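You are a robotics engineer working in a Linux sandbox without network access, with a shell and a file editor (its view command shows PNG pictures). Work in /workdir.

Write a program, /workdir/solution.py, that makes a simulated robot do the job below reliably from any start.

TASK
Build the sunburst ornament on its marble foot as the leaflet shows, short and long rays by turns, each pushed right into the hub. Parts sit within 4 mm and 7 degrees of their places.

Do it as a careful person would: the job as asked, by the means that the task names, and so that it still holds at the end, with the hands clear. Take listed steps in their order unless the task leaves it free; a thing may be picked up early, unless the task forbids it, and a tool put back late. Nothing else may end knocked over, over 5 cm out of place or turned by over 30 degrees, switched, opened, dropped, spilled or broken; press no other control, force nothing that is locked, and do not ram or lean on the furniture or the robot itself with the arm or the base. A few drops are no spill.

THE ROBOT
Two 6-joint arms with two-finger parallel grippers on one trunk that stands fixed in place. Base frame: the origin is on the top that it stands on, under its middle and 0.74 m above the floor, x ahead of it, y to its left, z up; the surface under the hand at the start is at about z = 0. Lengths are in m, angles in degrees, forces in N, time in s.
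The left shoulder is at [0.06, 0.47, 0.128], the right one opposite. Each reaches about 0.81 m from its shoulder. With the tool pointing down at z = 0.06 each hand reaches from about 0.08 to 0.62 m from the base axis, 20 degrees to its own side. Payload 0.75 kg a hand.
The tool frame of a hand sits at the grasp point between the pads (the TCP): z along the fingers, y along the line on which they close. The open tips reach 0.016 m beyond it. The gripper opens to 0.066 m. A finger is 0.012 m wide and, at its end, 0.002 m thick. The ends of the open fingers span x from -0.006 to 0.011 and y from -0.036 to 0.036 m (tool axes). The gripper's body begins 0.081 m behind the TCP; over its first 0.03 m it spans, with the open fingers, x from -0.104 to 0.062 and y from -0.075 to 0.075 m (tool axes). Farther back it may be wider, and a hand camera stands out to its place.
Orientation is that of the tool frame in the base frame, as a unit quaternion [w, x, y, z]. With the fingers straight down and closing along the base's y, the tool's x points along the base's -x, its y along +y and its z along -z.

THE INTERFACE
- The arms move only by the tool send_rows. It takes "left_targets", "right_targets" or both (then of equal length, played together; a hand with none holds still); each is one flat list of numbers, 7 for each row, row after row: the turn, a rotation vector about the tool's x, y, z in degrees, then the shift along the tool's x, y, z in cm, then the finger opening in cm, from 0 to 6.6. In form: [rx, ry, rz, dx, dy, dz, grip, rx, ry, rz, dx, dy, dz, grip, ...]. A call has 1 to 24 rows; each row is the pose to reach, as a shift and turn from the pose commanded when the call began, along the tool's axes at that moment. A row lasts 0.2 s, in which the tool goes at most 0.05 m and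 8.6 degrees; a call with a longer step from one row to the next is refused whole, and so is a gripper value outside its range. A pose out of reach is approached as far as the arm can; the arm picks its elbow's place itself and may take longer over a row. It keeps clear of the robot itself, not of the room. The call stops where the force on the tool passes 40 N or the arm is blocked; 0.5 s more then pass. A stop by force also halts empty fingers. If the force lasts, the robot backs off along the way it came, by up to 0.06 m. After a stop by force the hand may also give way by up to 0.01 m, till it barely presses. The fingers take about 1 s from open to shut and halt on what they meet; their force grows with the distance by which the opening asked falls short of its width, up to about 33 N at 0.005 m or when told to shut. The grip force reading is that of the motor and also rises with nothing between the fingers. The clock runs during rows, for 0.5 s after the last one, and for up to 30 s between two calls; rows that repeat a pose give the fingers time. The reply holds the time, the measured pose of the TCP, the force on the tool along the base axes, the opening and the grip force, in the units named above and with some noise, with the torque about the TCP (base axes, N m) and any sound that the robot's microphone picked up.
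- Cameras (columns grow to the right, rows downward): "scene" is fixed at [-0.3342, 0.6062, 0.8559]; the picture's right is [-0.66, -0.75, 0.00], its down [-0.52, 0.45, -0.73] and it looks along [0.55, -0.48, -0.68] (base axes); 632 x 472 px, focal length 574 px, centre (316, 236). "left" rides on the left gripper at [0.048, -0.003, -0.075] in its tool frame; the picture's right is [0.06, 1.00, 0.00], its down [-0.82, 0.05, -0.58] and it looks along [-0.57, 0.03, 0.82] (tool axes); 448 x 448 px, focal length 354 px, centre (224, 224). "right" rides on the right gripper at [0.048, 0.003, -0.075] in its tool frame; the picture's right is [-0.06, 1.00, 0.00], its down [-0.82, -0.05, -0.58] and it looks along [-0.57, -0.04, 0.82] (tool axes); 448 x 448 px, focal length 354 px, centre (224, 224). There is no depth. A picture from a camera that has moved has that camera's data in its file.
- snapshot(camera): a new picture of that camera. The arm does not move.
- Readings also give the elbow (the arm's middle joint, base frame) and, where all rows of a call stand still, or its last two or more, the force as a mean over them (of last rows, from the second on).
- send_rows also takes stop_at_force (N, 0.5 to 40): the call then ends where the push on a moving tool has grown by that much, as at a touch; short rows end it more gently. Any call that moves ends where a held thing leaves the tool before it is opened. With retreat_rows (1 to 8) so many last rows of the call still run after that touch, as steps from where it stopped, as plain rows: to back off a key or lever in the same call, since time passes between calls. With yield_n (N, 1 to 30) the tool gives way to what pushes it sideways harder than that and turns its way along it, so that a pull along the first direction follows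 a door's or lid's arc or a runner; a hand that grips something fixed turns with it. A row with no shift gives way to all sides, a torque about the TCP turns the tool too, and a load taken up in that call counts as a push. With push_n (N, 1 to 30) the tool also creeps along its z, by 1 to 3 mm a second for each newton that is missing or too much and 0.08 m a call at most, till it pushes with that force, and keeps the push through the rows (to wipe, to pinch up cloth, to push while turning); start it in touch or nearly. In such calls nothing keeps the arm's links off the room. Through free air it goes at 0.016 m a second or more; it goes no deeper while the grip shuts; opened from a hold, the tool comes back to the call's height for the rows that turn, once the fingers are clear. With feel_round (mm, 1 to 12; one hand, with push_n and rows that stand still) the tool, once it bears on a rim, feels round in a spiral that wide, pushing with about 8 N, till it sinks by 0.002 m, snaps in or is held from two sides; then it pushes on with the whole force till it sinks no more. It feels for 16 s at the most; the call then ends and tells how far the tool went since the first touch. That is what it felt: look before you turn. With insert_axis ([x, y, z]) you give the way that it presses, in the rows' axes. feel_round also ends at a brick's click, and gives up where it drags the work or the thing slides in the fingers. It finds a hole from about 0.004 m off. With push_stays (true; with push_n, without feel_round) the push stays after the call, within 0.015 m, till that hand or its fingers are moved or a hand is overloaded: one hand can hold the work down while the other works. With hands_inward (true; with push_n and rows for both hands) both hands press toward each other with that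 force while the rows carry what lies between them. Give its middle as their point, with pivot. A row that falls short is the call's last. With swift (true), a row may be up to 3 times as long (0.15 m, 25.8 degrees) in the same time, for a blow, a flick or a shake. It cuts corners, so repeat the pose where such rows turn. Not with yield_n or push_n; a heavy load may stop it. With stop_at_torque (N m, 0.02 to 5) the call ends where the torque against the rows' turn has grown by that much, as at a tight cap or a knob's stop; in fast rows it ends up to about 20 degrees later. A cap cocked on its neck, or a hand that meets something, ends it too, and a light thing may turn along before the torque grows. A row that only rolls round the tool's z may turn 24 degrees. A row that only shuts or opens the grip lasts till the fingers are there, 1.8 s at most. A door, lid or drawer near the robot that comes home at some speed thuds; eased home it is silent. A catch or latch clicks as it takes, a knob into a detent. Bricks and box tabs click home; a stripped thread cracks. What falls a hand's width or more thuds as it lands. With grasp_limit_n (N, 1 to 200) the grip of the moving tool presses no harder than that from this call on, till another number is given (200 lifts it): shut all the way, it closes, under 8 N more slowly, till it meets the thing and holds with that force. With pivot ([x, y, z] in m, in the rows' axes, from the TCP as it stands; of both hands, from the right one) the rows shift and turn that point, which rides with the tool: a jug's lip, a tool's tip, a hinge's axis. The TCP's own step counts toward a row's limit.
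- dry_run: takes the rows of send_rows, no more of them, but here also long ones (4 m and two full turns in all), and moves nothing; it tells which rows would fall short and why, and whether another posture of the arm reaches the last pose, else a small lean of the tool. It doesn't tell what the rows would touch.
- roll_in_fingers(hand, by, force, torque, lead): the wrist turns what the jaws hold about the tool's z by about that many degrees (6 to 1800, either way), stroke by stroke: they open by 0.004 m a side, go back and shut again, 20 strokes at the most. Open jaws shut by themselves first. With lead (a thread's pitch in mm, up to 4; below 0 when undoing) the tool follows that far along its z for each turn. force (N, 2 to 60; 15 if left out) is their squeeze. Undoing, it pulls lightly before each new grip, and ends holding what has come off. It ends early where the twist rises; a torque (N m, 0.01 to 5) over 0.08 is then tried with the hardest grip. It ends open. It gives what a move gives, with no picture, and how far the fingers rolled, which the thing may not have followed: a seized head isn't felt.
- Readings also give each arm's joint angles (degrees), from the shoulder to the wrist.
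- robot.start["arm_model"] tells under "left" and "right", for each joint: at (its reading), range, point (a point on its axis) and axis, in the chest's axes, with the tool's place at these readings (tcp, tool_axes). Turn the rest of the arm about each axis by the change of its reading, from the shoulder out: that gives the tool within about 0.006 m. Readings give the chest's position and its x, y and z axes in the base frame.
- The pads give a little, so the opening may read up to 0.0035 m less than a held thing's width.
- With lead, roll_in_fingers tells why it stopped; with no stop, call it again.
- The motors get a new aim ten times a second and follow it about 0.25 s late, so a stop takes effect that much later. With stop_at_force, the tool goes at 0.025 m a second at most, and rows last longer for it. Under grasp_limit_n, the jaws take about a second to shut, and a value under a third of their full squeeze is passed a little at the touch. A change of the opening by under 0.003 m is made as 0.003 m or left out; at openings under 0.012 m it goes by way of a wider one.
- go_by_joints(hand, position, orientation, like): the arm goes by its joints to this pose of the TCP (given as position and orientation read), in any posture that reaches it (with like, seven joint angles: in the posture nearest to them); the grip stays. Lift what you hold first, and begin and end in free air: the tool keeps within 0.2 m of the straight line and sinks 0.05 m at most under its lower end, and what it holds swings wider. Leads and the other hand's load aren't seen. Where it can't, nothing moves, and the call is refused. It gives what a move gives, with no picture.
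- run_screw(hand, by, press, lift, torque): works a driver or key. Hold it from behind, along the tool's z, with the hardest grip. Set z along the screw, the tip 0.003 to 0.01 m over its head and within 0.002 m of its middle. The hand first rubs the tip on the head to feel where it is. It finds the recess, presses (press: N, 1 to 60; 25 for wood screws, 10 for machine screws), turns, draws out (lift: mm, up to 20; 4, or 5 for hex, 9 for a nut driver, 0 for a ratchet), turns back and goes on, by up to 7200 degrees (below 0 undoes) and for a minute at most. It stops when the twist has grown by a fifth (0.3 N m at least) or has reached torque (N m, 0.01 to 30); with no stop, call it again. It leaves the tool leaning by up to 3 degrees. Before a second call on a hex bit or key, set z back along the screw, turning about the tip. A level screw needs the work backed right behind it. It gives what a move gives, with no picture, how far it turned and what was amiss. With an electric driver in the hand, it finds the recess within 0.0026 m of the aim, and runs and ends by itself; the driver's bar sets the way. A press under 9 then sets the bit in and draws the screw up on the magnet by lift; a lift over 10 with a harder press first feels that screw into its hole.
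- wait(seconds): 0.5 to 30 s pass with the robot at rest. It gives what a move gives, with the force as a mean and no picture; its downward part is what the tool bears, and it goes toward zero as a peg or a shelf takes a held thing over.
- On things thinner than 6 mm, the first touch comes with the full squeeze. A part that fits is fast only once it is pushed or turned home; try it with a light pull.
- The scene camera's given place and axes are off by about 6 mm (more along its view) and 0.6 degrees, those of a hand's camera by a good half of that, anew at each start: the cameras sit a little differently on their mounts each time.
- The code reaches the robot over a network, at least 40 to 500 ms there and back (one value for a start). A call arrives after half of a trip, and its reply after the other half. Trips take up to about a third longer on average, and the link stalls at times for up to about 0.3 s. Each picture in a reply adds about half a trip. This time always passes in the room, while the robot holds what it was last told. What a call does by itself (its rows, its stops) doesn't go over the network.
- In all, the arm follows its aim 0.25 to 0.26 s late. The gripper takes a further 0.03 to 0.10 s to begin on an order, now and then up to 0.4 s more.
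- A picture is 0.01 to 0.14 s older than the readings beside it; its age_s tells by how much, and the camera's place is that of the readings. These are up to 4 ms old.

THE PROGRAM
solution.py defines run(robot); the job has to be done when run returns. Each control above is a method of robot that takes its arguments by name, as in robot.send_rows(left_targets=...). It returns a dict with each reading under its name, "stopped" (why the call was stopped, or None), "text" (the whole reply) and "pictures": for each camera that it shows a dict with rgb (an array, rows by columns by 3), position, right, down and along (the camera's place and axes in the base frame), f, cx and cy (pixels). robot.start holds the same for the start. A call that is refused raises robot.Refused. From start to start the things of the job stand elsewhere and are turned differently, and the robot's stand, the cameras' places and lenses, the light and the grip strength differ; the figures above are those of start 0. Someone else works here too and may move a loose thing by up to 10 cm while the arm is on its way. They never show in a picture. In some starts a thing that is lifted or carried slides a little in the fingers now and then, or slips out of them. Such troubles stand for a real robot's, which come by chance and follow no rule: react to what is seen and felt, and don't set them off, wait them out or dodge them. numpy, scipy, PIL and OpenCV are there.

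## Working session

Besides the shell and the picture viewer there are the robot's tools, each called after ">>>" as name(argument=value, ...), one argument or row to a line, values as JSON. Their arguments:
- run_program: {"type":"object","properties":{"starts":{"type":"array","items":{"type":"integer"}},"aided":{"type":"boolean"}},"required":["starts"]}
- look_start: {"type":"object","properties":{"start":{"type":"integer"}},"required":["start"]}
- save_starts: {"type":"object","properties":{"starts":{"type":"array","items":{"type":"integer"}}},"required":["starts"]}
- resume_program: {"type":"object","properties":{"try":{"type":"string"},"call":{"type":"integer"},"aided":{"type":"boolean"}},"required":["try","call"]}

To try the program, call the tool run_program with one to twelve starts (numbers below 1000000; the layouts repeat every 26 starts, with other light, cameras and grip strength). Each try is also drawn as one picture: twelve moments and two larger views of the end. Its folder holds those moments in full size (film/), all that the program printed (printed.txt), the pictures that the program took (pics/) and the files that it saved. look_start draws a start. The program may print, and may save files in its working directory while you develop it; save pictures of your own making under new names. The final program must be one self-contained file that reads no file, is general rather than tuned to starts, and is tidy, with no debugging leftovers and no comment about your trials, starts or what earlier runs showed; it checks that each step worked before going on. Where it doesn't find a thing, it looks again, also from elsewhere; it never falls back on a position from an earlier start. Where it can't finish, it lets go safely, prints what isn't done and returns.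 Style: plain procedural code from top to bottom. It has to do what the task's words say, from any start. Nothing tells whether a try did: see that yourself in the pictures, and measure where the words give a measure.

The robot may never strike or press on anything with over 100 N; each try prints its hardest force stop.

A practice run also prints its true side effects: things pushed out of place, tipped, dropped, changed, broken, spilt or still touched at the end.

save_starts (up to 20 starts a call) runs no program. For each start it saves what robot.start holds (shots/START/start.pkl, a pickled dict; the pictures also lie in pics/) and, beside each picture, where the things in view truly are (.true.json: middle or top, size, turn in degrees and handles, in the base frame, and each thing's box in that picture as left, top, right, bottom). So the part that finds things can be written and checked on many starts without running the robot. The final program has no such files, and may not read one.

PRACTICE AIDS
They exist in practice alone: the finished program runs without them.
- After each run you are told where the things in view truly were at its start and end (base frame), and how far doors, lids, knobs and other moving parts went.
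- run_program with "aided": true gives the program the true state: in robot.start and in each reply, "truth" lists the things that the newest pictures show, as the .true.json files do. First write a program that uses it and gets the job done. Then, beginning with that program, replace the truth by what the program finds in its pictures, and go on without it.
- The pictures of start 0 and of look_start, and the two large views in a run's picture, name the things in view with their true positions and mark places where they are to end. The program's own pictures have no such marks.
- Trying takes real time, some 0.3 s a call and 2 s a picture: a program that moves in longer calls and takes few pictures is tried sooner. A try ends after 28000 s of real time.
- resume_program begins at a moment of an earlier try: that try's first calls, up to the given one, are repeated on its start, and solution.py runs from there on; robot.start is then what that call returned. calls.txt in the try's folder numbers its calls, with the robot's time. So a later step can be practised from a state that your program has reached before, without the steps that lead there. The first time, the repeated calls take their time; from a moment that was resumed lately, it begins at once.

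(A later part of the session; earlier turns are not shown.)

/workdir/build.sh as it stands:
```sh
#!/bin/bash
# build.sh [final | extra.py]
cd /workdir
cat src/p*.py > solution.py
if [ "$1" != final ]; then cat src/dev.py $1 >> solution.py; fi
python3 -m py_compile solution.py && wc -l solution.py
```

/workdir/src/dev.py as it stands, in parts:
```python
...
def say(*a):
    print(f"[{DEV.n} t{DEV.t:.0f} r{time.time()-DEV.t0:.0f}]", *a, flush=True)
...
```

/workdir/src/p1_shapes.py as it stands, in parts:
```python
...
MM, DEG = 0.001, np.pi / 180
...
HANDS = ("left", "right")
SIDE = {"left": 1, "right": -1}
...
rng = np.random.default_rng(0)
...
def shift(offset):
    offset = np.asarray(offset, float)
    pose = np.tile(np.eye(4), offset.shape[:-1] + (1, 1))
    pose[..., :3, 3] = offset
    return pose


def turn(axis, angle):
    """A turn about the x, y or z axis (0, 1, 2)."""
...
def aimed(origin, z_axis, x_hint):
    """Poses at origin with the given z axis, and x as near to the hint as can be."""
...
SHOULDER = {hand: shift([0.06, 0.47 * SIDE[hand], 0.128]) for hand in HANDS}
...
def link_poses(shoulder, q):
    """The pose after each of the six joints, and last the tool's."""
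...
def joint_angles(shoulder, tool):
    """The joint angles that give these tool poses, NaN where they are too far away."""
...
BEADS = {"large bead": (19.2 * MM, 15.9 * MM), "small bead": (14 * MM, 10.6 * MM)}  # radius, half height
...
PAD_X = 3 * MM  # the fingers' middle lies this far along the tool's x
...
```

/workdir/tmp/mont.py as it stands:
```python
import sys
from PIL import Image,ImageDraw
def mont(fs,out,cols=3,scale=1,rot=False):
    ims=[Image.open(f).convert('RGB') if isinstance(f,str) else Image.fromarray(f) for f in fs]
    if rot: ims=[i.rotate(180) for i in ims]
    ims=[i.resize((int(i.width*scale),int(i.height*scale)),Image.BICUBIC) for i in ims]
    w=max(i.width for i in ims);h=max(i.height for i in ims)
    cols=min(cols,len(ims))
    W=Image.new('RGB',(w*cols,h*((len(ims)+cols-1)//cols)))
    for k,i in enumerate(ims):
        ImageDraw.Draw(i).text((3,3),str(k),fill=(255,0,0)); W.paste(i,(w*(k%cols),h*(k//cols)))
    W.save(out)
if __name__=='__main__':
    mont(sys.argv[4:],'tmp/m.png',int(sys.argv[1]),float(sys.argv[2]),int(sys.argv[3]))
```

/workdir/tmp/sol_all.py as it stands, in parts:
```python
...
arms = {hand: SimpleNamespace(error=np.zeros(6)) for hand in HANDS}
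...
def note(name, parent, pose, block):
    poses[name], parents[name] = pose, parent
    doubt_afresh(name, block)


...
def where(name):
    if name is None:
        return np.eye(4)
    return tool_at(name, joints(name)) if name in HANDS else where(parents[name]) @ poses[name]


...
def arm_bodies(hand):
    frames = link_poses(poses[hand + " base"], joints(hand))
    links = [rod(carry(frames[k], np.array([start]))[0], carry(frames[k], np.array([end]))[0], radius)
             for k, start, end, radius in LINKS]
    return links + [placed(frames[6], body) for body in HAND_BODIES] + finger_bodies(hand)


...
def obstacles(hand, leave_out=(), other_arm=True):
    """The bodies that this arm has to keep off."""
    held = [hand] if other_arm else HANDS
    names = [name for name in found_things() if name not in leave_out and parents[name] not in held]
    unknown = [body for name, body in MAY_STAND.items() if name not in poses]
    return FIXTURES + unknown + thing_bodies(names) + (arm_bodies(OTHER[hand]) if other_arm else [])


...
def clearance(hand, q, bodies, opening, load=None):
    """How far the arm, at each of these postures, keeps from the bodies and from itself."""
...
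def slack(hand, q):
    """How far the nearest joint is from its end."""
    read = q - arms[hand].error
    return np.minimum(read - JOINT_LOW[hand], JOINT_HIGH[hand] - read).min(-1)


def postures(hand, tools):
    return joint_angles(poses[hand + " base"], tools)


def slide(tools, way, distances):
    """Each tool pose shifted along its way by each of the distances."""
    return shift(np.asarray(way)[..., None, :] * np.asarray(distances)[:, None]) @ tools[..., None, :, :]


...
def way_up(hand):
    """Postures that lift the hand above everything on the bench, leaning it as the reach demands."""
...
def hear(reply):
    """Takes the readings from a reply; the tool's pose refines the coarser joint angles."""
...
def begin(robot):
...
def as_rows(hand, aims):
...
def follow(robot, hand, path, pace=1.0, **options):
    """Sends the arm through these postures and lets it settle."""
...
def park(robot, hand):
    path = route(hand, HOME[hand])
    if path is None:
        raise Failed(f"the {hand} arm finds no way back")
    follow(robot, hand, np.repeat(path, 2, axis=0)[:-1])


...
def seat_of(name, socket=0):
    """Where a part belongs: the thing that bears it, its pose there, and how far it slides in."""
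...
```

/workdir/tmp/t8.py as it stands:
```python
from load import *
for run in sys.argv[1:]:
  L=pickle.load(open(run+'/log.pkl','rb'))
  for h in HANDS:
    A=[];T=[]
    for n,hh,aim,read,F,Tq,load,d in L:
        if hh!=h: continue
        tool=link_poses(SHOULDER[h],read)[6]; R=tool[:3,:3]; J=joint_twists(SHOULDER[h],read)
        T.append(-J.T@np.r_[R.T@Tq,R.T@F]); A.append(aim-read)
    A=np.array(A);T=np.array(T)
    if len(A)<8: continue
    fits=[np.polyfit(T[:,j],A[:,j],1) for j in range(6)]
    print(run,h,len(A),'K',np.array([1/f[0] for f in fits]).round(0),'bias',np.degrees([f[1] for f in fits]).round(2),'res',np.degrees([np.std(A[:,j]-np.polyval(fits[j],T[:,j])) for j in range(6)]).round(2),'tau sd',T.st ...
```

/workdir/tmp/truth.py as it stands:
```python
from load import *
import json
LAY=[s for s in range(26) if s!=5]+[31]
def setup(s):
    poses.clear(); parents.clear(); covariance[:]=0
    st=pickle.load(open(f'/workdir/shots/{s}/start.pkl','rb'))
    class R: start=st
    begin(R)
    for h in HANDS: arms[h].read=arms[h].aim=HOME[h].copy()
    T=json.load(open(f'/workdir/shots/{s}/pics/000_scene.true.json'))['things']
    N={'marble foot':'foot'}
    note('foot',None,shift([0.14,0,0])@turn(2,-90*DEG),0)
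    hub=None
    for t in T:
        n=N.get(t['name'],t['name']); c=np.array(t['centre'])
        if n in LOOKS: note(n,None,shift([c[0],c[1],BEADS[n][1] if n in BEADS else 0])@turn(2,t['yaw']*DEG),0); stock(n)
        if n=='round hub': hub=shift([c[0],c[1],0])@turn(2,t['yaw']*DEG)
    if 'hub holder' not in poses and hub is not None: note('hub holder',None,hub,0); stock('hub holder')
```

```bash
cd /workdir/tmp && cat > t12.py <<'EOF'
from truth import *
def tools_of(p):
    flip,lean,roll,yaw,gx,gz=p.T
    return shift(np.column_stack([gx,0*gx,gz]))@turn(2,np.round(flip)*np.pi)@turn(1,lean+np.pi)@turn(0,roll)@turn(2,yaw)@shift([-PAD_X,0,-0.009])
def best(hand,roll,yaw):
    n='hub'
    lo=np.array([-0.49,-80*DEG,-roll*DEG,-yaw*DEG,-0.033,-0.01]);hi=np.array([1.49,80*DEG,roll*DEG,yaw*DEG,0.033,0.035])
    p=lo+(hi-lo)*rng.random((20000,6)); bodies=obstacles(hand,[],False)
    for sc in (0.03,0.02,0.01,0.005,0.003,0):
        p=p[np.hypot(p[:,4],p[:,5])<0.035]
        q=postures(hand,slide(where(n)@tools_of(p),Z,[0,0.025])); sl=slack(hand,q).min(1); ok=np.flatnonzero(sl>-0.15)[:2500]
        if len(ok)==0: return 'none'
        g=clearance(hand,q[ok,0],bodies,0.045); o=np.argsort(-np.minimum(g,0.004+sl[ok]*0.3))[:20]
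        top=p[ok][o]; r=(g[o[0]],q[ok,0][o[0]],top[0],sl[ok][o[0]]); p=np.clip((top+rng.normal(size=(60,len(top),6))*sc*(hi-lo)*[0,1,3,3,3,3]).reshape(-1,6),lo,hi)
    return f"gap {r[0]*1000:.1f} slack {r[3]/DEG:.1f} q {(r[1]/DEG).round()} lean/roll/yaw {(r[2][1:4]/DEG).round()} at {(r[2][4:]*1000).round()}"
for s in (2,4,11,14,31,0,25):
    setup(s); print(s,where('hub')[:2,3]*1000)
    for n in BEADS: note(n,'foot',seat_of(n)[1],0)
    for roll,yaw in ((0,0),(5,0),(10,0),(15,0),(20,0),(0,15),(0,30)):
        print('   ',roll,yaw,best('left',roll,yaw))
    print('    right',best('right',0,0))
EOF
python3 t12.py
```

```text
2 [ 75. 283.]
    0 0 gap -14.9 slack -3.6 q [-80.  27. 107.  -5. 115.  -4.] lean/roll/yaw [69.  0.  0.] at [22. 27.]
    5 0 gap -1.8 slack -1.2 q [-77.  22. 112.  -8. 112.  -4.] lean/roll/yaw [66.  5.  0.] at [ 6. 34.]
    10 0 gap 11.5 slack 1.4 q [-75. -44. 151. -11.  57.   7.] lean/roll/yaw [-16.   9.   0.] at [-10.  33.]
    15 0 gap 11.5 slack 1.4 q [-75. -44. 151. -11.  57.   7.] lean/roll/yaw [-16.   9.   0.] at [-9. 33.]
    20 0 gap 11.5 slack 1.4 q [-75. -43. 151. -11.  57.   7.] lean/roll/yaw [-16.   9.   0.] at [-7. 34.]
    0 15 gap -14.1 slack -3.5 q [ -80.   28.  107.   -4.  109. -169.] lean/roll/yaw [-64.   0.  15.] at [33. -4.]
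    0 30 gap -13.2 slack -3.3 q [-80.  28. 106.  -5. 114. -34.] lean/roll/yaw [ 68.   0. -30.] at [30. 18.]
    right gap -25.7 slack -5.7 q [  82.   53.   68.  129.   30. -138.] lean/roll/yaw [-80.   0.   0.] at [28.  5.]
4 [ 36. 284.]
    0 0 none
    5 0 none
    10 0 gap -26.7 slack -6.0 q [-82.  36. 105. -15. 119.  -8.] lean/roll/yaw [80. 10.  0.] at [33. 10.]
    15 0 gap -14.3 slack -3.5 q [-80.  30. 109. -18. 116.  -8.] lean/roll/yaw [77. 15.  0.] at [25. 24.]
    20 0 gap 9.6 slack 1.1 q [-75. -45. 155. -24.  56.  18.] lean/roll/yaw [-18.  19.   0.] at [-7. 29.]
    0 15 none
    0 30 none
    right none
11 [ 75. 171.]
    0 0 gap -28.4 slack -6.2 q [-82.  45.  73.  -7. 125.  -7.] lean/roll/yaw [64.  0.  0.] at [33.  1.]
    5 0 gap -18.8 slack -4.4 q [-81.  41.  80. -11. 123.  -8.] lean/roll/yaw [65.  5.  0.] at [13. 14.]
    10 0 gap -8.4 slack -2.4 q [-79.  36.  86. -14. 121.  -9.] lean/roll/yaw [65. 10.  0.] at [-2. 25.]
    15 0 gap 2.7 slack -0.3 q [-76.  29.  94. -16. 110.  -6.] lean/roll/yaw [54. 15.  0.] at [-11.  22.]
    20 0 gap 10.0 slack 1.2 q [ -75.  -31.  164. -101.   18.  -78.] lean/roll/yaw [ 51. -17.   0.] at [-18.  29.]
    0 15 gap -28.3 slack -6.2 q [-82.  45.  73.  -7. 125.  -8.] lean/roll/yaw [64.  0. -1.] at [33.  1.]
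    0 30 gap -27.6 slack -6.0 q [-82.  45.  73.  -7. 125. -37.] lean/roll/yaw [ 64.   0. -30.] at [33.  2.]
    right gap -17.8 slack -4.2 q [  80.   32.  102.  136.   33. -148.] lean/roll/yaw [-72.   0.   0.] at [32. 14.]
14 [108. 272.]
    0 0 gap 12.9 slack 8.8 q [ -51.  -37.  150.  -24.   59. -104.] lean/roll/yaw [23.  0.  0.] at [-14.  30.]
    5 0 gap 12.9 slack 8.2 q [ -48.  -37.  151.  -26.   60. -100.] lean/roll/yaw [24. -0.  0.] at [-18.  30.]
    10 0 gap 12.9 slack 8.5 q [ -49.  -37.  151.  -25.   59. -101.] lean/roll/yaw [23. -0.  0.] at [-16.  30.]
    15 0 gap 12.9 slack 7.8 q [-45. -38. 152. -31.  60. -94.] lean/roll/yaw [28. -0.  0.] at [-13.  32.]
    20 0 gap 12.9 slack 4.6 q [-72. -29. 141.  -5.  63.  47.] lean/roll/yaw [-7. -0.  0.] at [-3. 34.]
    0 15 gap 12.9 slack 5.6 q [-71. -29. 142.  -5.  63.  48.] lean/roll/yaw [-7.  0. -0.] at [-7. 34.]
    0 30 gap 12.9 slack 10.4 q [-57. -35. 148. -20.  58.  68.] lean/roll/yaw [-20.   0.   0.] at [-11.  31.]
    right none
31 [113. 277.]
    0 0 gap 12.9 slack 6.7 q [ -69.  -29.  141.   -5.   64. -125.] lean/roll/yaw [6. 0. 0.] at [ 2. 34.]
    5 0 gap 12.9 slack 8.2 q [ -68.  -29.  142.   -6.   63. -123.] lean/roll/yaw [7. 0. 0.] at [-0. 34.]
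    10 0 gap 12.9 slack 9.0 q [-67. -30. 142.  -6.  64.  57.] lean/roll/yaw [-7.  0.  0.] at [-9. 33.]
    15 0 gap 12.9 slack 9.4 q [-67. -30. 143.  -8.  63.  59.] lean/roll/yaw [-9.  0.  0.] at [-4. 33.]
    20 0 gap 12.9 slack 12.6 q [ -57.  -33.  146.  -18.   61. -107.] lean/roll/yaw [18. -0.  0.] at [-2. 34.]
    0 15 gap 12.9 slack 12.0 q [-54. -34. 147. -20.  61.  77.] lean/roll/yaw [-19.   0.  -0.] at [-12.  32.]
    0 30 gap 12.9 slack 10.9 q [-43. -35. 150. -28.  62. -88.] lean/roll/yaw [26.  0. -0.] at [-14.  31.]
    right none
0 [ 67. 238.]
    0 0 gap 12.9 slack 10.0 q [-54. -35. 155. -43.  54.  92.] lean/roll/yaw [-36.   0.   0.] at [-22.  26.]
    5 0 gap 12.9 slack 11.7 q [-65. -34. 150. -30.  52.  74.] lean/roll/yaw [-28.  -0.   0.] at [-15.  31.]
    10 0 gap 12.9 slack 10.1 q [-55. -35. 154. -42.  53.  91.] lean/roll/yaw [-36.  -0.   0.] at [-19.  27.]
    15 0 gap 12.9 slack 10.4 q [-46. -34. 158. -51.  57. -74.] lean/roll/yaw [42. -0.  0.] at [-19.  29.]
    20 0 gap 12.9 slack 10.1 q [-53. -34. 155. -44.  54. -86.] lean/roll/yaw [37.  0.  0.] at [-17.  29.]
    0 15 gap 12.9 slack 11.0 q [-42. -33. 159. -54.  59. -68.] lean/roll/yaw [44.  0. -0.] at [-22.  26.]
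    0 30 gap 12.9 slack 5.9 q [ -70.  -32.  147.  -20.   53. -118.] lean/roll/yaw [21.  0.  0.] at [-15.  30.]
    right none
25 [ 66. 237.]
    0 0 gap 12.9 slack 4.3 q [-57. -40. 158. -42.  48.  81.] lean/roll/yaw [-37.   0.   0.] at [-24.  24.]
    5 0 gap 12.9 slack 3.6 q [-54. -41. 160. -48.  49.  88.] lean/roll/yaw [-41.  -0.   0.] at [-20.  28.]
    10 0 gap 12.9 slack 3.4 q [-51. -41. 161. -51.  50.  93.] lean/roll/yaw [-42.  -0.   0.] at [-24.  25.]
    15 0 gap 12.9 slack 2.2 q [-74. -34. 148. -19.  49.  49.] lean/roll/yaw [-23.   0.   0.] at [-13.  31.]
    20 0 gap 12.9 slack 3.6 q [-53. -41. 160. -48.  49.  89.] lean/roll/yaw [-40.   0.   0.] at [-24.  24.]
    0 15 gap 12.9 slack 7.9 q [-68. -37. 152. -29.  47.  61.] lean/roll/yaw [-30.   0.  -0.] at [-15.  30.]
    0 30 gap 12.9 slack 5.9 q [-63. -39. 155. -36.  47.  70.] lean/roll/yaw [-34.   0.   0.] at [-16.  31.]
    right none
```

```bash
cd /workdir/tmp && python3 t8.py ../runs/015_start10 ../runs/015_start1 ../runs/016_start10 ../runs/014_start10 && cat > t13.py <<'EOF'
from load import *
for run in sys.argv[1:]:
  L=pickle.load(open(run+'/log.pkl','rb'))
  for h in HANDS:
    R=[(aim,read,d) for n,hh,aim,read,F,Tq,load,d in L if hh==h]
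    if len(R)<10: continue
    aim=np.array([r[0] for r in R]);read=np.array([r[1] for r in R]);d=np.array([r[2] for r in R])
    prev=np.vstack([aim[:1],aim[:-1]]); d=np.where(np.abs(d).sum(1,keepdims=True)>0,d,aim-prev)
    lag=(aim-read)/DEG; print(run,h,len(R))
    for j in range(6):
        big=np.abs(read[:,j]-np.vstack([read[:1],read[:-1]])[:,j])>1.5*DEG
        p=lag[big&(d[:,j]>0),j];m=lag[big&(d[:,j]<0),j]
        if len(p) and len(m): print('  ',j,f'+ {p.mean():.2f}±{p.std():.2f} ({len(p)})  - {m.mean():.2f}±{m.std():.2f} ({len(m)})  half {(p.mean()-m.mean())/2:.2f}')
EOF
python3 t13.py ../runs/015_start10 ../runs/015_start1 ../runs/014_start10; cat ../runs/007_start0/printed.txt | cut -c1-200
```

```text
../runs/015_start10 left 48 K [793. 214. 418. 410. 447. -60.] bias [-0.    0.1  -0.05 -0.27 -0.02 -0.12] res [0.26 0.33 0.33 0.45 0.28 0.4 ] tau sd [0.33 1.56 1.5  0.24 0.95 0.05]
../runs/015_start10 right 8 K [1128.  231.  295. -139. -940.  -16.] bias [ 0.06  0.01 -0.    0.58  0.14 -0.27] res [0.15 0.53 0.26 0.49 0.2  0.38] tau sd [0.92 1.05 2.9  0.49 1.58 0.07]
../runs/015_start1 left 28 K [-378.  251.  313. -208. 1667.  676.] bias [ 0.01 -0.31  0.08 -1.16  0.22  0.48] res [0.41 0.33 0.23 0.37 0.19 0.28] tau sd [0.63 1.56 1.66 0.47 0.81 0.04]
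../runs/016_start10 right 31 K [-7133.   254.   406.  -782.   740.    15.] bias [-0.01 -0.4   0.08  0.82 -0.17 -0.31] res [0.14 0.29 0.23 0.28 0.24 0.15] tau sd [0.59 1.86 1.74 0.33 1.2  0.03]
../runs/015_start10 left 48
   0 + -0.07±0.47 (8)  - -0.11±0.22 (8)  half 0.02
   1 + 0.59±0.15 (12)  - -0.49±0.62 (10)  half 0.54
   2 + 0.17±0.26 (16)  - -0.51±0.22 (8)  half 0.34
   3 + 0.06±0.52 (8)  - -0.17±0.51 (13)  half 0.12
   4 + 0.40±0.21 (10)  - -0.16±0.20 (21)  half 0.28
   5 + -0.22±0.53 (11)  - -0.31±0.35 (10)  half 0.05
../runs/015_start1 left 28
   0 + 0.31±0.23 (4)  - 0.38±0.74 (5)  half -0.04
   1 + 0.17±0.19 (7)  - -0.78±0.54 (4)  half 0.47
   2 + 0.34±0.30 (6)  - -0.63±0.04 (2)  half 0.48
   3 + -0.76±0.38 (4)  - -1.22±0.28 (8)  half 0.23
   4 + 0.38±0.14 (4)  - 0.17±0.23 (7)  half 0.11
   5 + 0.55±0.18 (5)  - 0.19±0.39 (6)  half 0.18
[ 57.2892  -1.3442  95.9134  12.5627  67.3275 -35.7179]
first t 5.5 cmd-q0 [0. 0. 0. 0. 0. 0.] meas-q0 [ 0.21  0.24 -0.61 -0.66  0.37  0.42] F [-0.7, 0.2, 4.7] [-0.37, 0.12, 0.11]
wait t 7.2 cmd-q0 [0. 0. 0. 0. 0. 0.] meas-q0 [ 0.21  0.24 -0.61 -0.66  0.27  0.42] F [-0.1, 0.0, 3.8] [-0.35, 0.1, 0.03]
wait t 10.8 cmd-q0 [0. 0. 0. 0. 0. 0.] meas-q0 [ 0.21  0.34 -0.51 -0.66  0.27  0.42] F [-0.4, -1.3, 2.6] [-0.27, 0.05, 0.11]
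wait t 21.4 cmd-q0 [0. 0. 0. 0. 0. 0.] meas-q0 [ 0.21  0.44 -0.41 -0.56  0.17  0.42] F [-0.6, -0.6, 1.7] [-0.13, 0.03, 0.01]
step t 22.5 cmd-q0 [0.2 0.2 0.2 0.2 0.2 0.2] meas-q0 [ 0.21  0.44 -0.11 -0.36  0.17  0.42] F [2.7, 2.7, 3.6] [-0.32, 0.09, 0.07]
step t 23.6 cmd-q0 [0.4 0.4 0.4 0.4 0.4 0.4] meas-q0 [ 0.31  0.44  0.09 -0.16  0.27  0.52] F [0.5, 1.1, 3.1] [0.16, -0.23, -0.01]
step t 24.7 cmd-q0 [0.6 0.6 0.6 0.6 0.6 0.6] meas-q0 [0.61 0.54 0.29 0.04 0.57 0.82] F [-0.8, -1.2, 1.6] [0.21, -0.31, -0.06]
step t 25.8 cmd-q0 [0.8 0.8 0.8 0.8 0.8 0.8] meas-q0 [0.71 0.54 0.69 0.24 0.57 0.82] F [1.2, 1.2, 3.6] [-0.07, -0.07, 0.01]
step t 26.9 cmd-q0 [1. 1. 1. 1. 1. 1.] meas-q0 [0.91 0.84 0.69 0.54 1.07 0.92] F [-1.4, -1.6, 0.0] [0.22, -0.27, -0.05]
step t 27.9 cmd-q0 [1.5 1.5 1.5 1.5 1.5 1.5] meas-q0 [1.51 1.24 1.39 0.74 1.17 1.72] F [0.3, 0.2, 4.1] [0.05, -0.17, -0.01]
step t 29.0 cmd-q0 [2. 2. 2. 2. 2. 2.] meas-q0 [2.01 1.74 1.69 1.34 1.97 2.12] F [0.0, 1.2, 2.3] [0.24, -0.29, -0.08]
step t 30.1 cmd-q0 [3. 3. 3. 3. 3. 3.] meas-q0 [3.01 2.74 2.79 2.24 2.87 3.02] F [-0.6, -1.1, 2.6] [0.29, -0.24, -0.11]
step t 31.2 cmd-q0 [4. 4. 4. 4. 4. 4.] meas-q0 [4.01 3.84 3.59 3.44 3.67 4.02] F [0.0, 0.3, 3.1] [0.24, -0.27, -0.05]
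step t 32.3 cmd-q0 [3.5 3.5 3.5 3.5 3.5 3.5] meas-q0 [3.71 3.84 3.59 3.14 3.77 3.72] F [-0.4, 0.3, -1.3] [-0.22, 0.26, 0.04]
step t 33.3 cmd-q0 [3. 3. 3. 3. 3. 3.] meas-q0 [3.11 3.84 3.19 2.64 3.67 3.22] F [-1.4, 0.4, -4.0] [-0.2, 0.27, 0.04]
step t 34.4 cmd-q0 [2.5 2.5 2.5 2.5 2.5 2.5] meas-q0 [2.71 3.54 2.79 1.94 2.87 3.12] F [2.2, 2.5, -5.0] [-0.21, 0.26, 0.04]
step t 35.5 cmd-q0 [2. 2. 2. 2. 2. 2.] meas-q0 [2.11 3.04 2.29 1.84 2.47 2.22] F [0.9, 1.7, -5.0] [-0.25, 0.28, 0.04]
step t 36.6 cmd-q0 [1.5 1.5 1.5 1.5 1.5 1.5] meas-q0 [1.81 2.74 1.59 1.14 2.07 1.82] F [1.1, 2.7, -5.3] [-0.07, 0.2, 0.02]
step t 37.7 cmd-q0 [1. 1. 1. 1. 1. 1.] meas-q0 [1.21 2.24 1.09 0.64 1.77 1.32] F [1.8, 2.1, -4.5] [-0.19, 0.21, 0.03]
step t 38.8 cmd-q0 [0. 0. 0. 0. 0. 0.] meas-q0 [ 0.31  0.84  0.69 -0.56  0.37  0.52] F [1.5, 3.1, -4.4] [-0.24, 0.27, 0.01]
step t 39.9 cmd-q0 [-1. -1. -1. -1. -1. -1.] meas-q0 [-0.79 -0.16 -0.61 -1.56 -0.53 -0.48] F [2.5, 4.9, -2.6] [-0.34, 0.16, 0.05]
wait t 41.5 cmd-q0 [-1. -1. -1. -1. -1. -1.] meas-q0 [-0.89 -0.36 -0.61 -1.56 -0.93 -0.68] F [5.4, 7.8, 1.6] [-0.31, 0.12, 0.04]
wait t 45.1 cmd-q0 [-1. -1. -1. -1. -1. -1.] meas-q0 [-0.89 -0.46 -0.61 -1.46 -0.93 -0.68] F [4.2, 6.5, 0.2] [-0.32, 0.06, 0.04]
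{'stopped': None, 'text': 'right hand would fall short: row 2, 3 (row 2: joint 5 at its end (1 is at the shoulder); short by 0.221 m and 0.0 degrees; another posture of the arm reaches the last pose)'
{'stopped': None, 'text': 'every row is in reach', 'every row is in reach': '', 'pictures': {}} 1.4480431079864502
```

```bash
cd /workdir && cat > tmp/x2.py <<'EOF'

def sync(robot, hand):
    tool = shift(0.01 * Z) @ link_poses(SHOULDER[hand], arms[hand].read)[6]
    r = robot.go_by_joints(hand=hand, position=tool[:3, 3].tolist(), orientation=np.roll(Rotation.from_matrix(tool[:3, :3]).as_quat(), 1).tolist())
    hear(r); arms[hand].aim = joint_angles(SHOULDER[hand], tool); say("sync", hand, (arms[hand].aim - arms[hand].read) / DEG, r["text"][:300].split("\n")[0])
def dev_main(robot):
    begin(robot)
    for hand in HANDS:
        sync(robot, hand)
        follow(robot, hand, way_up(hand))
    park(robot, "right"); park(robot, "left")
    data = []
    for hand in HANDS:
        s = SIDE[hand]
        for pos, zax in (([0.18, 0.08 * s, 0.24], [-0.2, -0.4 * s, -1]), ([0.2, 0.25 * s, 0.2], [0, 0, -1]), ([0.2, 0.0, 0.26], [-0.3, -1 * s, -0.5])):
            q0 = postures(hand, aimed(np.array(pos), np.array(zax, float), np.array([-0.3, s, 0])))
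            say(hand, q0 / DEG); follow(robot, hand, q0[None])
            for k in range(12):
                if k % 3 == 0: signs = rng.choice([-1, 1], 6) if k % 6 == 0 else -signs
                rows = (3, 3, 7)[k % 3]
                follow(robot, hand, np.linspace(q0 - signs * 2 * DEG, q0, rows + 1)[[0, 0, *range(1, rows + 1)]])
                lag = (arms[hand].aim - arms[hand].read) / DEG; data.append((hand, q0, signs, rows, lag)); say(signs, rows, lag)
        park(robot, hand)
    pickle.dump(data, open("lag.pkl", "wb"))
    # two grippers close together
    centre = np.array([0.2, 0.0, 0.26])
    tl = aimed(centre, np.array([-0.2, -1, -0.4]), np.array([0, 0, 1.0]))
    arms["left"].grip = 0.006
    follow(robot, "left", postures("left", tl)[None])
    for name, zax, xh in (("opposed", [-0.2, 1, -0.4], [0, 0, 1]), ("crossed", [-0.2, 1, -0.4], [1, 0, 0]), ("above", [-0.2, 0.3, -1], [0, 1, 0]), ("above2", [-0.2, 0.3, -1], [0, -1, 0]), ("abovex", [-0.2, 0.3, -1], [1, 0, 0]), ("steep", [-0.3, -0.1, -1], [0, 1, 0]), ("steep2", [-0.3, -0.1, -1], [0, -1, 0])):
        for grip in (0.013, 0.03):
            tr = aimed(centre, np.array(zax, float), np.array(xh, float)); ds = np.array([0.15, 0.12, 0.1, 0.09, 0.08, 0.07, 0.06, 0.05, 0.04, 0.035, 0.03, 0.025, 0.02, 0.015, 0.01, 0.005, 0, -0.01])
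            q = postures("right", slide(tr, -tr[:3, 2], ds)); arms["right"].grip = grip
            lead = np.linspace(arms["right"].aim, q[0], 7)[1:]
            if not np.isfinite(q).all(): say(name, "no ik"); continue
            say(name, grip, "my gaps", clearance("right", q, arm_bodies("left"), grip) * 1000, "slack", slack("right", q).min() / DEG)
            say("    ", robot.dry_run(**as_rows("right", np.vstack([lead, q])))["text"][:160])
EOF
./build.sh tmp/x2.py
```

```text
1390 solution.py
```

>>> run_program(
  starts=[10],
)

```text
start 10: the program ran to its end; ended at 206 s after 91 calls; force stops 0; side effects: none; picture: runs/017_start10/film.png
truly, at the start (base frame, m): large bead middle [0.232, 0.004, 0.016], turned -49.0 degrees; small bead middle [0.306, 0.085, 0.011], turned -100.0 degrees; round hub middle [0.212, 0.267, 0.064], turned -101.0 degrees; short ray middle [0.227, -0.117, 0.049], turned -129.0 degrees; long ray middle [0.251, -0.167, 0.066], turned -129.0 degrees; short ray middle [0.2, -0.151, 0.049], turned -129.0 degrees; long ray middle [0.224, -0.199, 0.066], turned -129.0 degrees; short ray middle [0.172, -0.185, 0.049], turned -129.0 degrees; long ray middle [0.199, -0.237, 0.066], turned -129.0 degrees; short ray middle [0.144, -0.219, 0.049], turned -129.0 degrees; marble foot middle [0.14, 0.1, 0.053], turned -90.0 degrees; hub holder middle [0.212, 0.267, 0.019], turned -101.0 degrees; ray holder middle [0.206, -0.184, 0.014], turned -129.0 degrees; leaflet middle [0.466, 0.413, 0.133], turned -76.0 degrees
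truly, at the end (base frame, m): large bead middle [0.232, 0.004, 0.016], turned -49.0 degrees; small bead middle [0.306, 0.085, 0.011], turned -100.0 degrees; round hub middle [0.212, 0.267, 0.064], turned -101.0 degrees; short ray middle [0.227, -0.117, 0.049], turned -129.0 degrees; long ray middle [0.251, -0.167, 0.066], turned -129.0 degrees; short ray middle [0.2, -0.151, 0.049], turned -129.0 degrees; long ray middle [0.224, -0.199, 0.066], turned -129.0 degrees; short ray middle [0.172, -0.185, 0.049], turned -129.0 degrees; long ray middle [0.199, -0.237, 0.066], turned -129.0 degrees; short ray middle [0.144, -0.219, 0.049], turned -129.0 degrees; marble foot middle [0.14, 0.1, 0.053], turned -90.0 degrees; ray holder middle [0.206, -0.184, 0.014], turned -129.0 degrees; hub holder middle [0.212, 0.267, 0.019], turned -101.0 degrees
 -1] 3 [-0.03 -1.63  0.09  0.32 -0.42  0.04]
[81 t186 r187] [-1 -1  1  1 -1 -1] 3 [-0.09 -1.55  0.29  0.93 -0.34 -0.76]
[82 t188 r189] [-1 -1  1  1 -1 -1] 7 [-0.09 -1.57 -0.01  0.33 -0.15 -0.17]
[83 t190 r191] [ 1  1 -1 -1  1  1] 3 [ 0.16 -0.17 -1.11  0.02  0.16  0.33]
[84 t192 r193] [ 1  1 -1 -1  1  1] 3 [ 0.16 -0.35 -0.82  0.2   0.04  0.1 ]
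[85 t195 r197] [ 1  1 -1 -1  1  1] 7 [ 0.15 -0.26 -1.03  0.1   0.22  0.3 ]
[87 t205 r209] opposed 0.013 my gaps [40.   40.   40.   40.   40.   32.49 24.01 15.53  7.35  4.07  1.08 -2.46 -5.15 -5.67 -6.94 -7.47 -7.34 -9.81] slack 16.669759543877657
[88 t205 r210]      every row is in reach
[88 t205 r210] opposed 0.03 my gaps [40.   40.   40.   40.   38.71 30.23 23.84 17.03 11.34  8.65  4.79  3.08  0.59 -2.09 -4.78 -7.46 -7.57 -9.3 ] slack 16.669759543877657
[89 t205 r211]      every row is in reach
[89 t205 r211] crossed 0.013 my gaps [40.   40.   40.   40.   38.05 29.57 21.1  13.43  5.76  1.79 -1.9  -3.05 -5.21 -5.14 -5.64 -6.7  -8.46 -9.43] slack -9.826246072241176
[90 t205 r212] dry: right hand would fall short: row 14, 15, 16, 17, 18, 19, 20, 21, 22, 23, 24 (row 14: joint 6 at its end (1 is at the shoulder); short by 0.01 m and 1.0 degrees; another posture of the arm reaches the 
[90 t205 r212]      right hand would fall short: row 14, 15, 16, 17, 18, 19, 20, 21, 22, 23, 24 (row 14: joint 6 at its end (1 is at the shoulder); short by 0.01 m and 1.0 degrees;
[90 t205 r212] crossed 0.03 my gaps [40.   40.   40.   40.   34.31 26.65 19.7  13.96  7.38  4.09  1.36 -1.33 -2.51 -4.54 -4.94 -6.1  -8.   -8.82] slack -9.826246072241176
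[91 t205 r212] dry: right hand would fall short: row 14, 15, 16, 17, 18, 19, 20, 21, 22, 23, 24 (row 14: joint 6 at its end (1 is at the shoulder); short by 0.01 m and 1.0 degrees; another posture of the arm reaches the 
[91 t205 r212]      right hand would fall short: row 14, 15, 16, 17, 18, 19, 20, 21, 22, 23, 24 (row 14: joint 6 at its end (1 is at the shoulder); short by 0.01 m and 1.0 degrees;
[91 t205 r212] above no ik
[91 t205 r212] above no ik
[91 t205 r212] above2 no ik
[91 t205 r212] above2 no ik
[91 t205 r212] abovex no ik
[91 t205 r212] abovex no ik
[91 t205 r212] steep no ik
[91 t205 r212] steep no ik
[91 t205 r212] steep2 no ik
[91 t205 r212] steep2 no ik
[91 t205 r212]    left [0. 0. 0. 0. 0. 0.] +- [0.8 0.8 0.8 2.2 2.2 2.2] cam [-0.  0.  0.] rot [0. 0. 0.]
[91 t205 r212]    right [0. 0. 0. 0. 0. 0.] +- [0.8 0.8 0.8 2.2 2.2 2.2] cam [ 0. -0.  0.] rot [0. 0. 0.]
[91 t205 r212] END
```

```bash
cd /workdir && head -84 runs/017_start10/printed.txt | cut -c1-150
```

```text
[1 t1 r1] sync left [-0.01 -0.27 -0.81  0.02  0.28 -0.  ] t: 0.9
[3 t4 r4] sync right [ 0.   -0.1  -1.02  0.04  0.19  0.  ] t: 3.7
[6 t11 r10] left [-63.74  -1.13  92.44 -19.73  74.49   9.89]
[8 t16 r15] [ 1  1  1 -1 -1 -1] 3 [-0.03 -0.23 -0.25 -0.2  -0.17 -0.03]
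[9 t18 r17] [ 1  1  1 -1 -1 -1] 3 [ 0.28 -0.29  0.14 -0.51 -0.31 -0.  ]
[10 t21 r20] [ 1  1  1 -1 -1 -1] 7 [-0.03 -0.24  0.04 -0.11 -0.41 -0.28]
[11 t23 r21] [-1 -1 -1  1  1  1] 3 [-0.25 -1.59 -0.72  0.05 -0.01  0.27]
[12 t25 r23] [-1 -1 -1  1  1  1] 3 [-0.14 -1.53 -0.72 -0.02  0.05  0.12]
[13 t27 r26] [-1 -1 -1  1  1  1] 7 [-0.31 -1.53 -0.82  0.23  0.02 -0.21]
[14 t29 r27] [-1 -1 -1  1  1  1] 3 [-0.28 -1.35 -1.04  0.08  0.23 -0.08]
[15 t31 r29] [-1 -1 -1  1  1  1] 3 [-0.17 -1.5  -0.85  0.14  0.03 -0.03]
[16 t34 r31] [-1 -1 -1  1  1  1] 7 [-0.32 -1.44 -0.87  0.2   0.1   0.01]
[17 t36 r33] [ 1  1  1 -1 -1 -1] 3 [ 0.32 -0.22  0.15 -0.56 -0.48 -0.09]
[18 t38 r36] [ 1  1  1 -1 -1 -1] 3 [ 0.26 -0.14 -0.19 -0.54 -0.21 -0.09]
[19 t41 r39] [ 1  1  1 -1 -1 -1] 7 [ 0.19 -0.19 -0.09 -0.47 -0.24 -0.11]
[19 t41 r39] left [-57.53 -18.29 114.38   0.    83.91  15.77]
[21 t45 r44] [1 1 1 1 1 1] 3 [ 0.06 -0.1  -0.01  0.09  0.14  0.06]
[22 t47 r46] [1 1 1 1 1 1] 3 [ 0.19  0.05 -0.17  0.11  0.13  0.17]
[23 t50 r48] [1 1 1 1 1 1] 7 [ 0.16  0.08 -0.16 -0.09  0.19  0.16]
[24 t52 r50] [-1 -1 -1 -1 -1 -1] 3 [-0.12 -0.98 -0.8  -0.08 -0.3  -0.13]
[25 t54 r52] [-1 -1 -1 -1 -1 -1] 3 [-0.03 -0.99 -0.8  -0.31 -0.18 -0.21]
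[26 t56 r55] [-1 -1 -1 -1 -1 -1] 7 [-0.22 -0.91 -0.92 -0.2  -0.19 -0.32]
[27 t58 r57] [ 1  1 -1  1  1 -1] 3 [-0.   -0.36 -0.53  0.1   0.01 -0.13]
[28 t60 r58] [ 1  1 -1  1  1 -1] 3 [-0.05 -0.05 -0.8   0.4   0.11 -0.41]
[29 t63 r60] [ 1  1 -1  1  1 -1] 7 [ 0.15 -0.   -0.84 -0.    0.21 -0.01]
[30 t65 r62] [-1 -1  1 -1 -1  1] 3 [-0.04 -0.98 -0.01 -0.32 -0.38  0.28]
[31 t67 r64] [-1 -1  1 -1 -1  1] 3 [-0.04 -0.99 -0.02 -0.17 -0.29 -0.1 ]
[32 t70 r66] [-1 -1  1 -1 -1  1] 7 [-0.04 -0.98 -0.05 -0.17 -0.29  0.09]
[32 t70 r66] left [-57.19   1.03 104.56 -69.34  47.14  31.06]
[34 t75 r71] [-1  1  1 -1  1  1] 3 [ 0.   -0.01 -0.26 -0.73  0.41  0.47]
[35 t77 r73] [-1  1  1 -1  1  1] 3 [-0.23 -0.11 -0.18 -0.43  0.05  0.29]
[36 t80 r76] [-1  1  1 -1  1  1] 7 [-0.24 -0.25 -0.01 -0.55 -0.05  0.24]
[37 t82 r78] [ 1 -1 -1  1 -1 -1] 3 [-0.05 -1.55 -0.9   0.   -0.33 -0.33]
[38 t84 r79] [ 1 -1 -1  1 -1 -1] 3 [ 0.01 -1.5  -1.02 -0.12 -0.33 -0.03]
[39 t86 r83] [ 1 -1 -1  1 -1 -1] 7 [ 0.09 -1.59 -0.54 -0.42 -0.35  0.48]
[40 t88 r85] [ 1 -1 -1  1 -1  1] 3 [ 0.19 -1.4  -0.94 -0.33 -0.03  0.25]
[41 t90 r87] [ 1 -1 -1  1 -1  1] 3 [-0.08 -1.73 -0.79  0.07 -0.55  0.05]
[42 t93 r91] [ 1 -1 -1  1 -1  1] 7 [ 0.17 -1.46 -0.91 -0.01 -0.14 -0.02]
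[43 t95 r93] [-1  1  1 -1  1 -1] 3 [-0.07 -0.16 -0.17 -0.47  0.03 -0.06]
[44 t97 r95] [-1  1  1 -1  1 -1] 3 [-0.01 -0.06 -0.22 -0.39  0.46 -0.12]
[45 t100 r97] [-1  1  1 -1  1 -1] 7 [-0.2  -0.27  0.19 -0.82 -0.04  0.19]
[46 t106 r103] right [63.74 -1.13 92.44 19.73 74.49 -9.89]
[48 t112 r108] [-1 -1  1  1 -1 -1] 3 [-0.06 -1.55  0.23  0.36 -0.4  -0.21]
[49 t114 r110] [-1 -1  1  1 -1 -1] 3 [-0.15 -1.54  0.02  0.3  -0.19 -0.09]
[50 t116 r113] [-1 -1  1  1 -1 -1] 7 [-0.26 -1.52  0.14  0.53 -0.28 -0.31]
[51 t118 r115] [ 1  1 -1 -1  1  1] 3 [-0.05 -0.05 -1.17  0.28  0.31 -0.02]
[52 t120 r117] [ 1  1 -1 -1  1  1] 3 [ 0.17 -0.11 -1.01 -0.1   0.12 -0.03]
[53 t123 r121] [ 1  1 -1 -1  1  1] 7 [ 0.14 -0.17 -1.04 -0.09  0.03  0.09]
[54 t125 r123] [-1 -1  1 -1 -1 -1] 3 [-0.24 -1.43 -0.13  0.13  0.02 -0.2 ]
[55 t127 r125] [-1 -1  1 -1 -1 -1] 3 [-0.14 -1.65  0.26  0.03 -0.45 -0.1 ]
[56 t130 r128] [-1 -1  1 -1 -1 -1] 7 [-0.16 -1.49  0.04 -0.   -0.27 -0.12]
[57 t132 r130] [ 1  1 -1  1  1  1] 3 [ 0.07 -0.16 -0.99  0.43  0.2   0.19]
[58 t134 r133] [ 1  1 -1  1  1  1] 3 [ 0.08 -0.14 -1.    0.46  0.18  0.23]
[59 t137 r137] [ 1  1 -1  1  1  1] 7 [ 0.14 -0.12 -1.05  0.24  0.1  -0.08]
[59 t137 r137] right [ 57.53 -18.29 114.38  -0.    83.91 -15.77]
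[61 t140 r140] [ 1 -1  1  1 -1  1] 3 [ 0.14 -0.88 -0.    0.21 -0.19  0.23]
[62 t142 r142] [ 1 -1  1  1 -1  1] 3 [ 0.24 -0.85 -0.    0.09 -0.2   0.3 ]
[63 t145 r145] [ 1 -1  1  1 -1  1] 7 [ 0.01 -0.91  0.05  0.28 -0.22 -0.1 ]
[64 t147 r147] [-1  1 -1 -1  1 -1] 3 [-0.26 -0.07 -0.92 -0.13  0.23 -0.31]
[65 t149 r149] [-1  1 -1 -1  1 -1] 3 [-0.16 -0.21 -0.76 -0.15  0.09  0.01]
[66 t152 r152] [-1  1 -1 -1  1 -1] 7 [-0.21 -0.12 -0.95 -0.11  0.22 -0.17]
[67 t154 r154] [ 1 -1  1 -1  1 -1] 3 [ 0.23 -0.75 -0.13 -0.22  0.3   0.  ]
[68 t156 r157] [ 1 -1  1 -1  1 -1] 3 [ 0.17 -1.1   0.16 -0.09  0.1  -0.3 ]
[69 t159 r159] [ 1 -1  1 -1  1 -1] 7 [ 0.36 -0.85 -0.13 -0.43  0.29  0.31]
[70 t161 r162] [-1  1 -1  1 -1  1] 3 [-0.33 -0.22 -0.82  0.45 -0.25 -0.21]
[71 t163 r163] [-1  1 -1  1 -1  1] 3 [-0.28 -0.23 -0.89  0.34 -0.14  0.06]
[72 t165 r166] [-1  1 -1  1 -1  1] 7 [-0.44 -0.27 -0.85  0.37 -0.29 -0.22]
[72 t165 r166] right [ 57.19   1.03 104.56  69.34  47.14 -31.06]
[74 t170 r172] [ 1  1 -1  1 -1  1] 3 [ 0.14 -0.46 -0.62  0.73 -0.43 -0.27]
[75 t172 r174] [ 1  1 -1  1 -1  1] 3 [ 0.22 -0.24 -0.89  0.71 -0.43  0.13]
[76 t175 r176] [ 1  1 -1  1 -1  1] 7 [ 0.12 -0.3  -0.77  0.43 -0.15  0.12]
[77 t177 r178] [-1 -1  1 -1  1 -1] 3 [-0.13 -1.4  -0.14 -0.1   0.12 -0.1 ]
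[78 t179 r180] [-1 -1  1 -1  1 -1] 3 [ 0.03 -1.4  -0.16  0.41 -0.15 -0.18]
[79 t182 r183] [-1 -1  1 -1  1 -1] 7 [-0.06 -1.48 -0.08 -0.05 -0.04 -0.09]
[80 t184 r186] [-1 -1  1  1 -1 -1] 3 [-0.03 -1.63  0.09  0.32 -0.42  0.04]
[81 t186 r187] [-1 -1  1  1 -1 -1] 3 [-0.09 -1.55  0.29  0.93 -0.34 -0.76]
[82 t188 r189] [-1 -1  1  1 -1 -1] 7 [-0.09 -1.57 -0.01  0.33 -0.15 -0.17]
[83 t190 r191] [ 1  1 -1 -1  1  1] 3 [ 0.16 -0.17 -1.11  0.02  0.16  0.33]
[84 t192 r193] [ 1  1 -1 -1  1  1] 3 [ 0.16 -0.35 -0.82  0.2   0.04  0.1 ]
[85 t195 r197] [ 1  1 -1 -1  1  1] 7 [ 0.15 -0.26 -1.03  0.1   0.22  0.3 ]
[87 t205 r209] opposed 0.013 my gaps [40.   40.   40.   40.   40.   32.49 24.01 15.53  7.35  4.07  1.08 -2.46 -5.15 -5.67 -6.94 -7.47 -7.34 -9.81] sla
[88 t205 r210]      every row is in reach
[88 t205 r210] opposed 0.03 my gaps [40.   40.   40.   40.   38.71 30.23 23.84 17.03 11.34  8.65  4.79  3.08  0.59 -2.09 -4.78 -7.46 -7.57 -9.3 ] slac
[89 t205 r211]      every row is in reach
```

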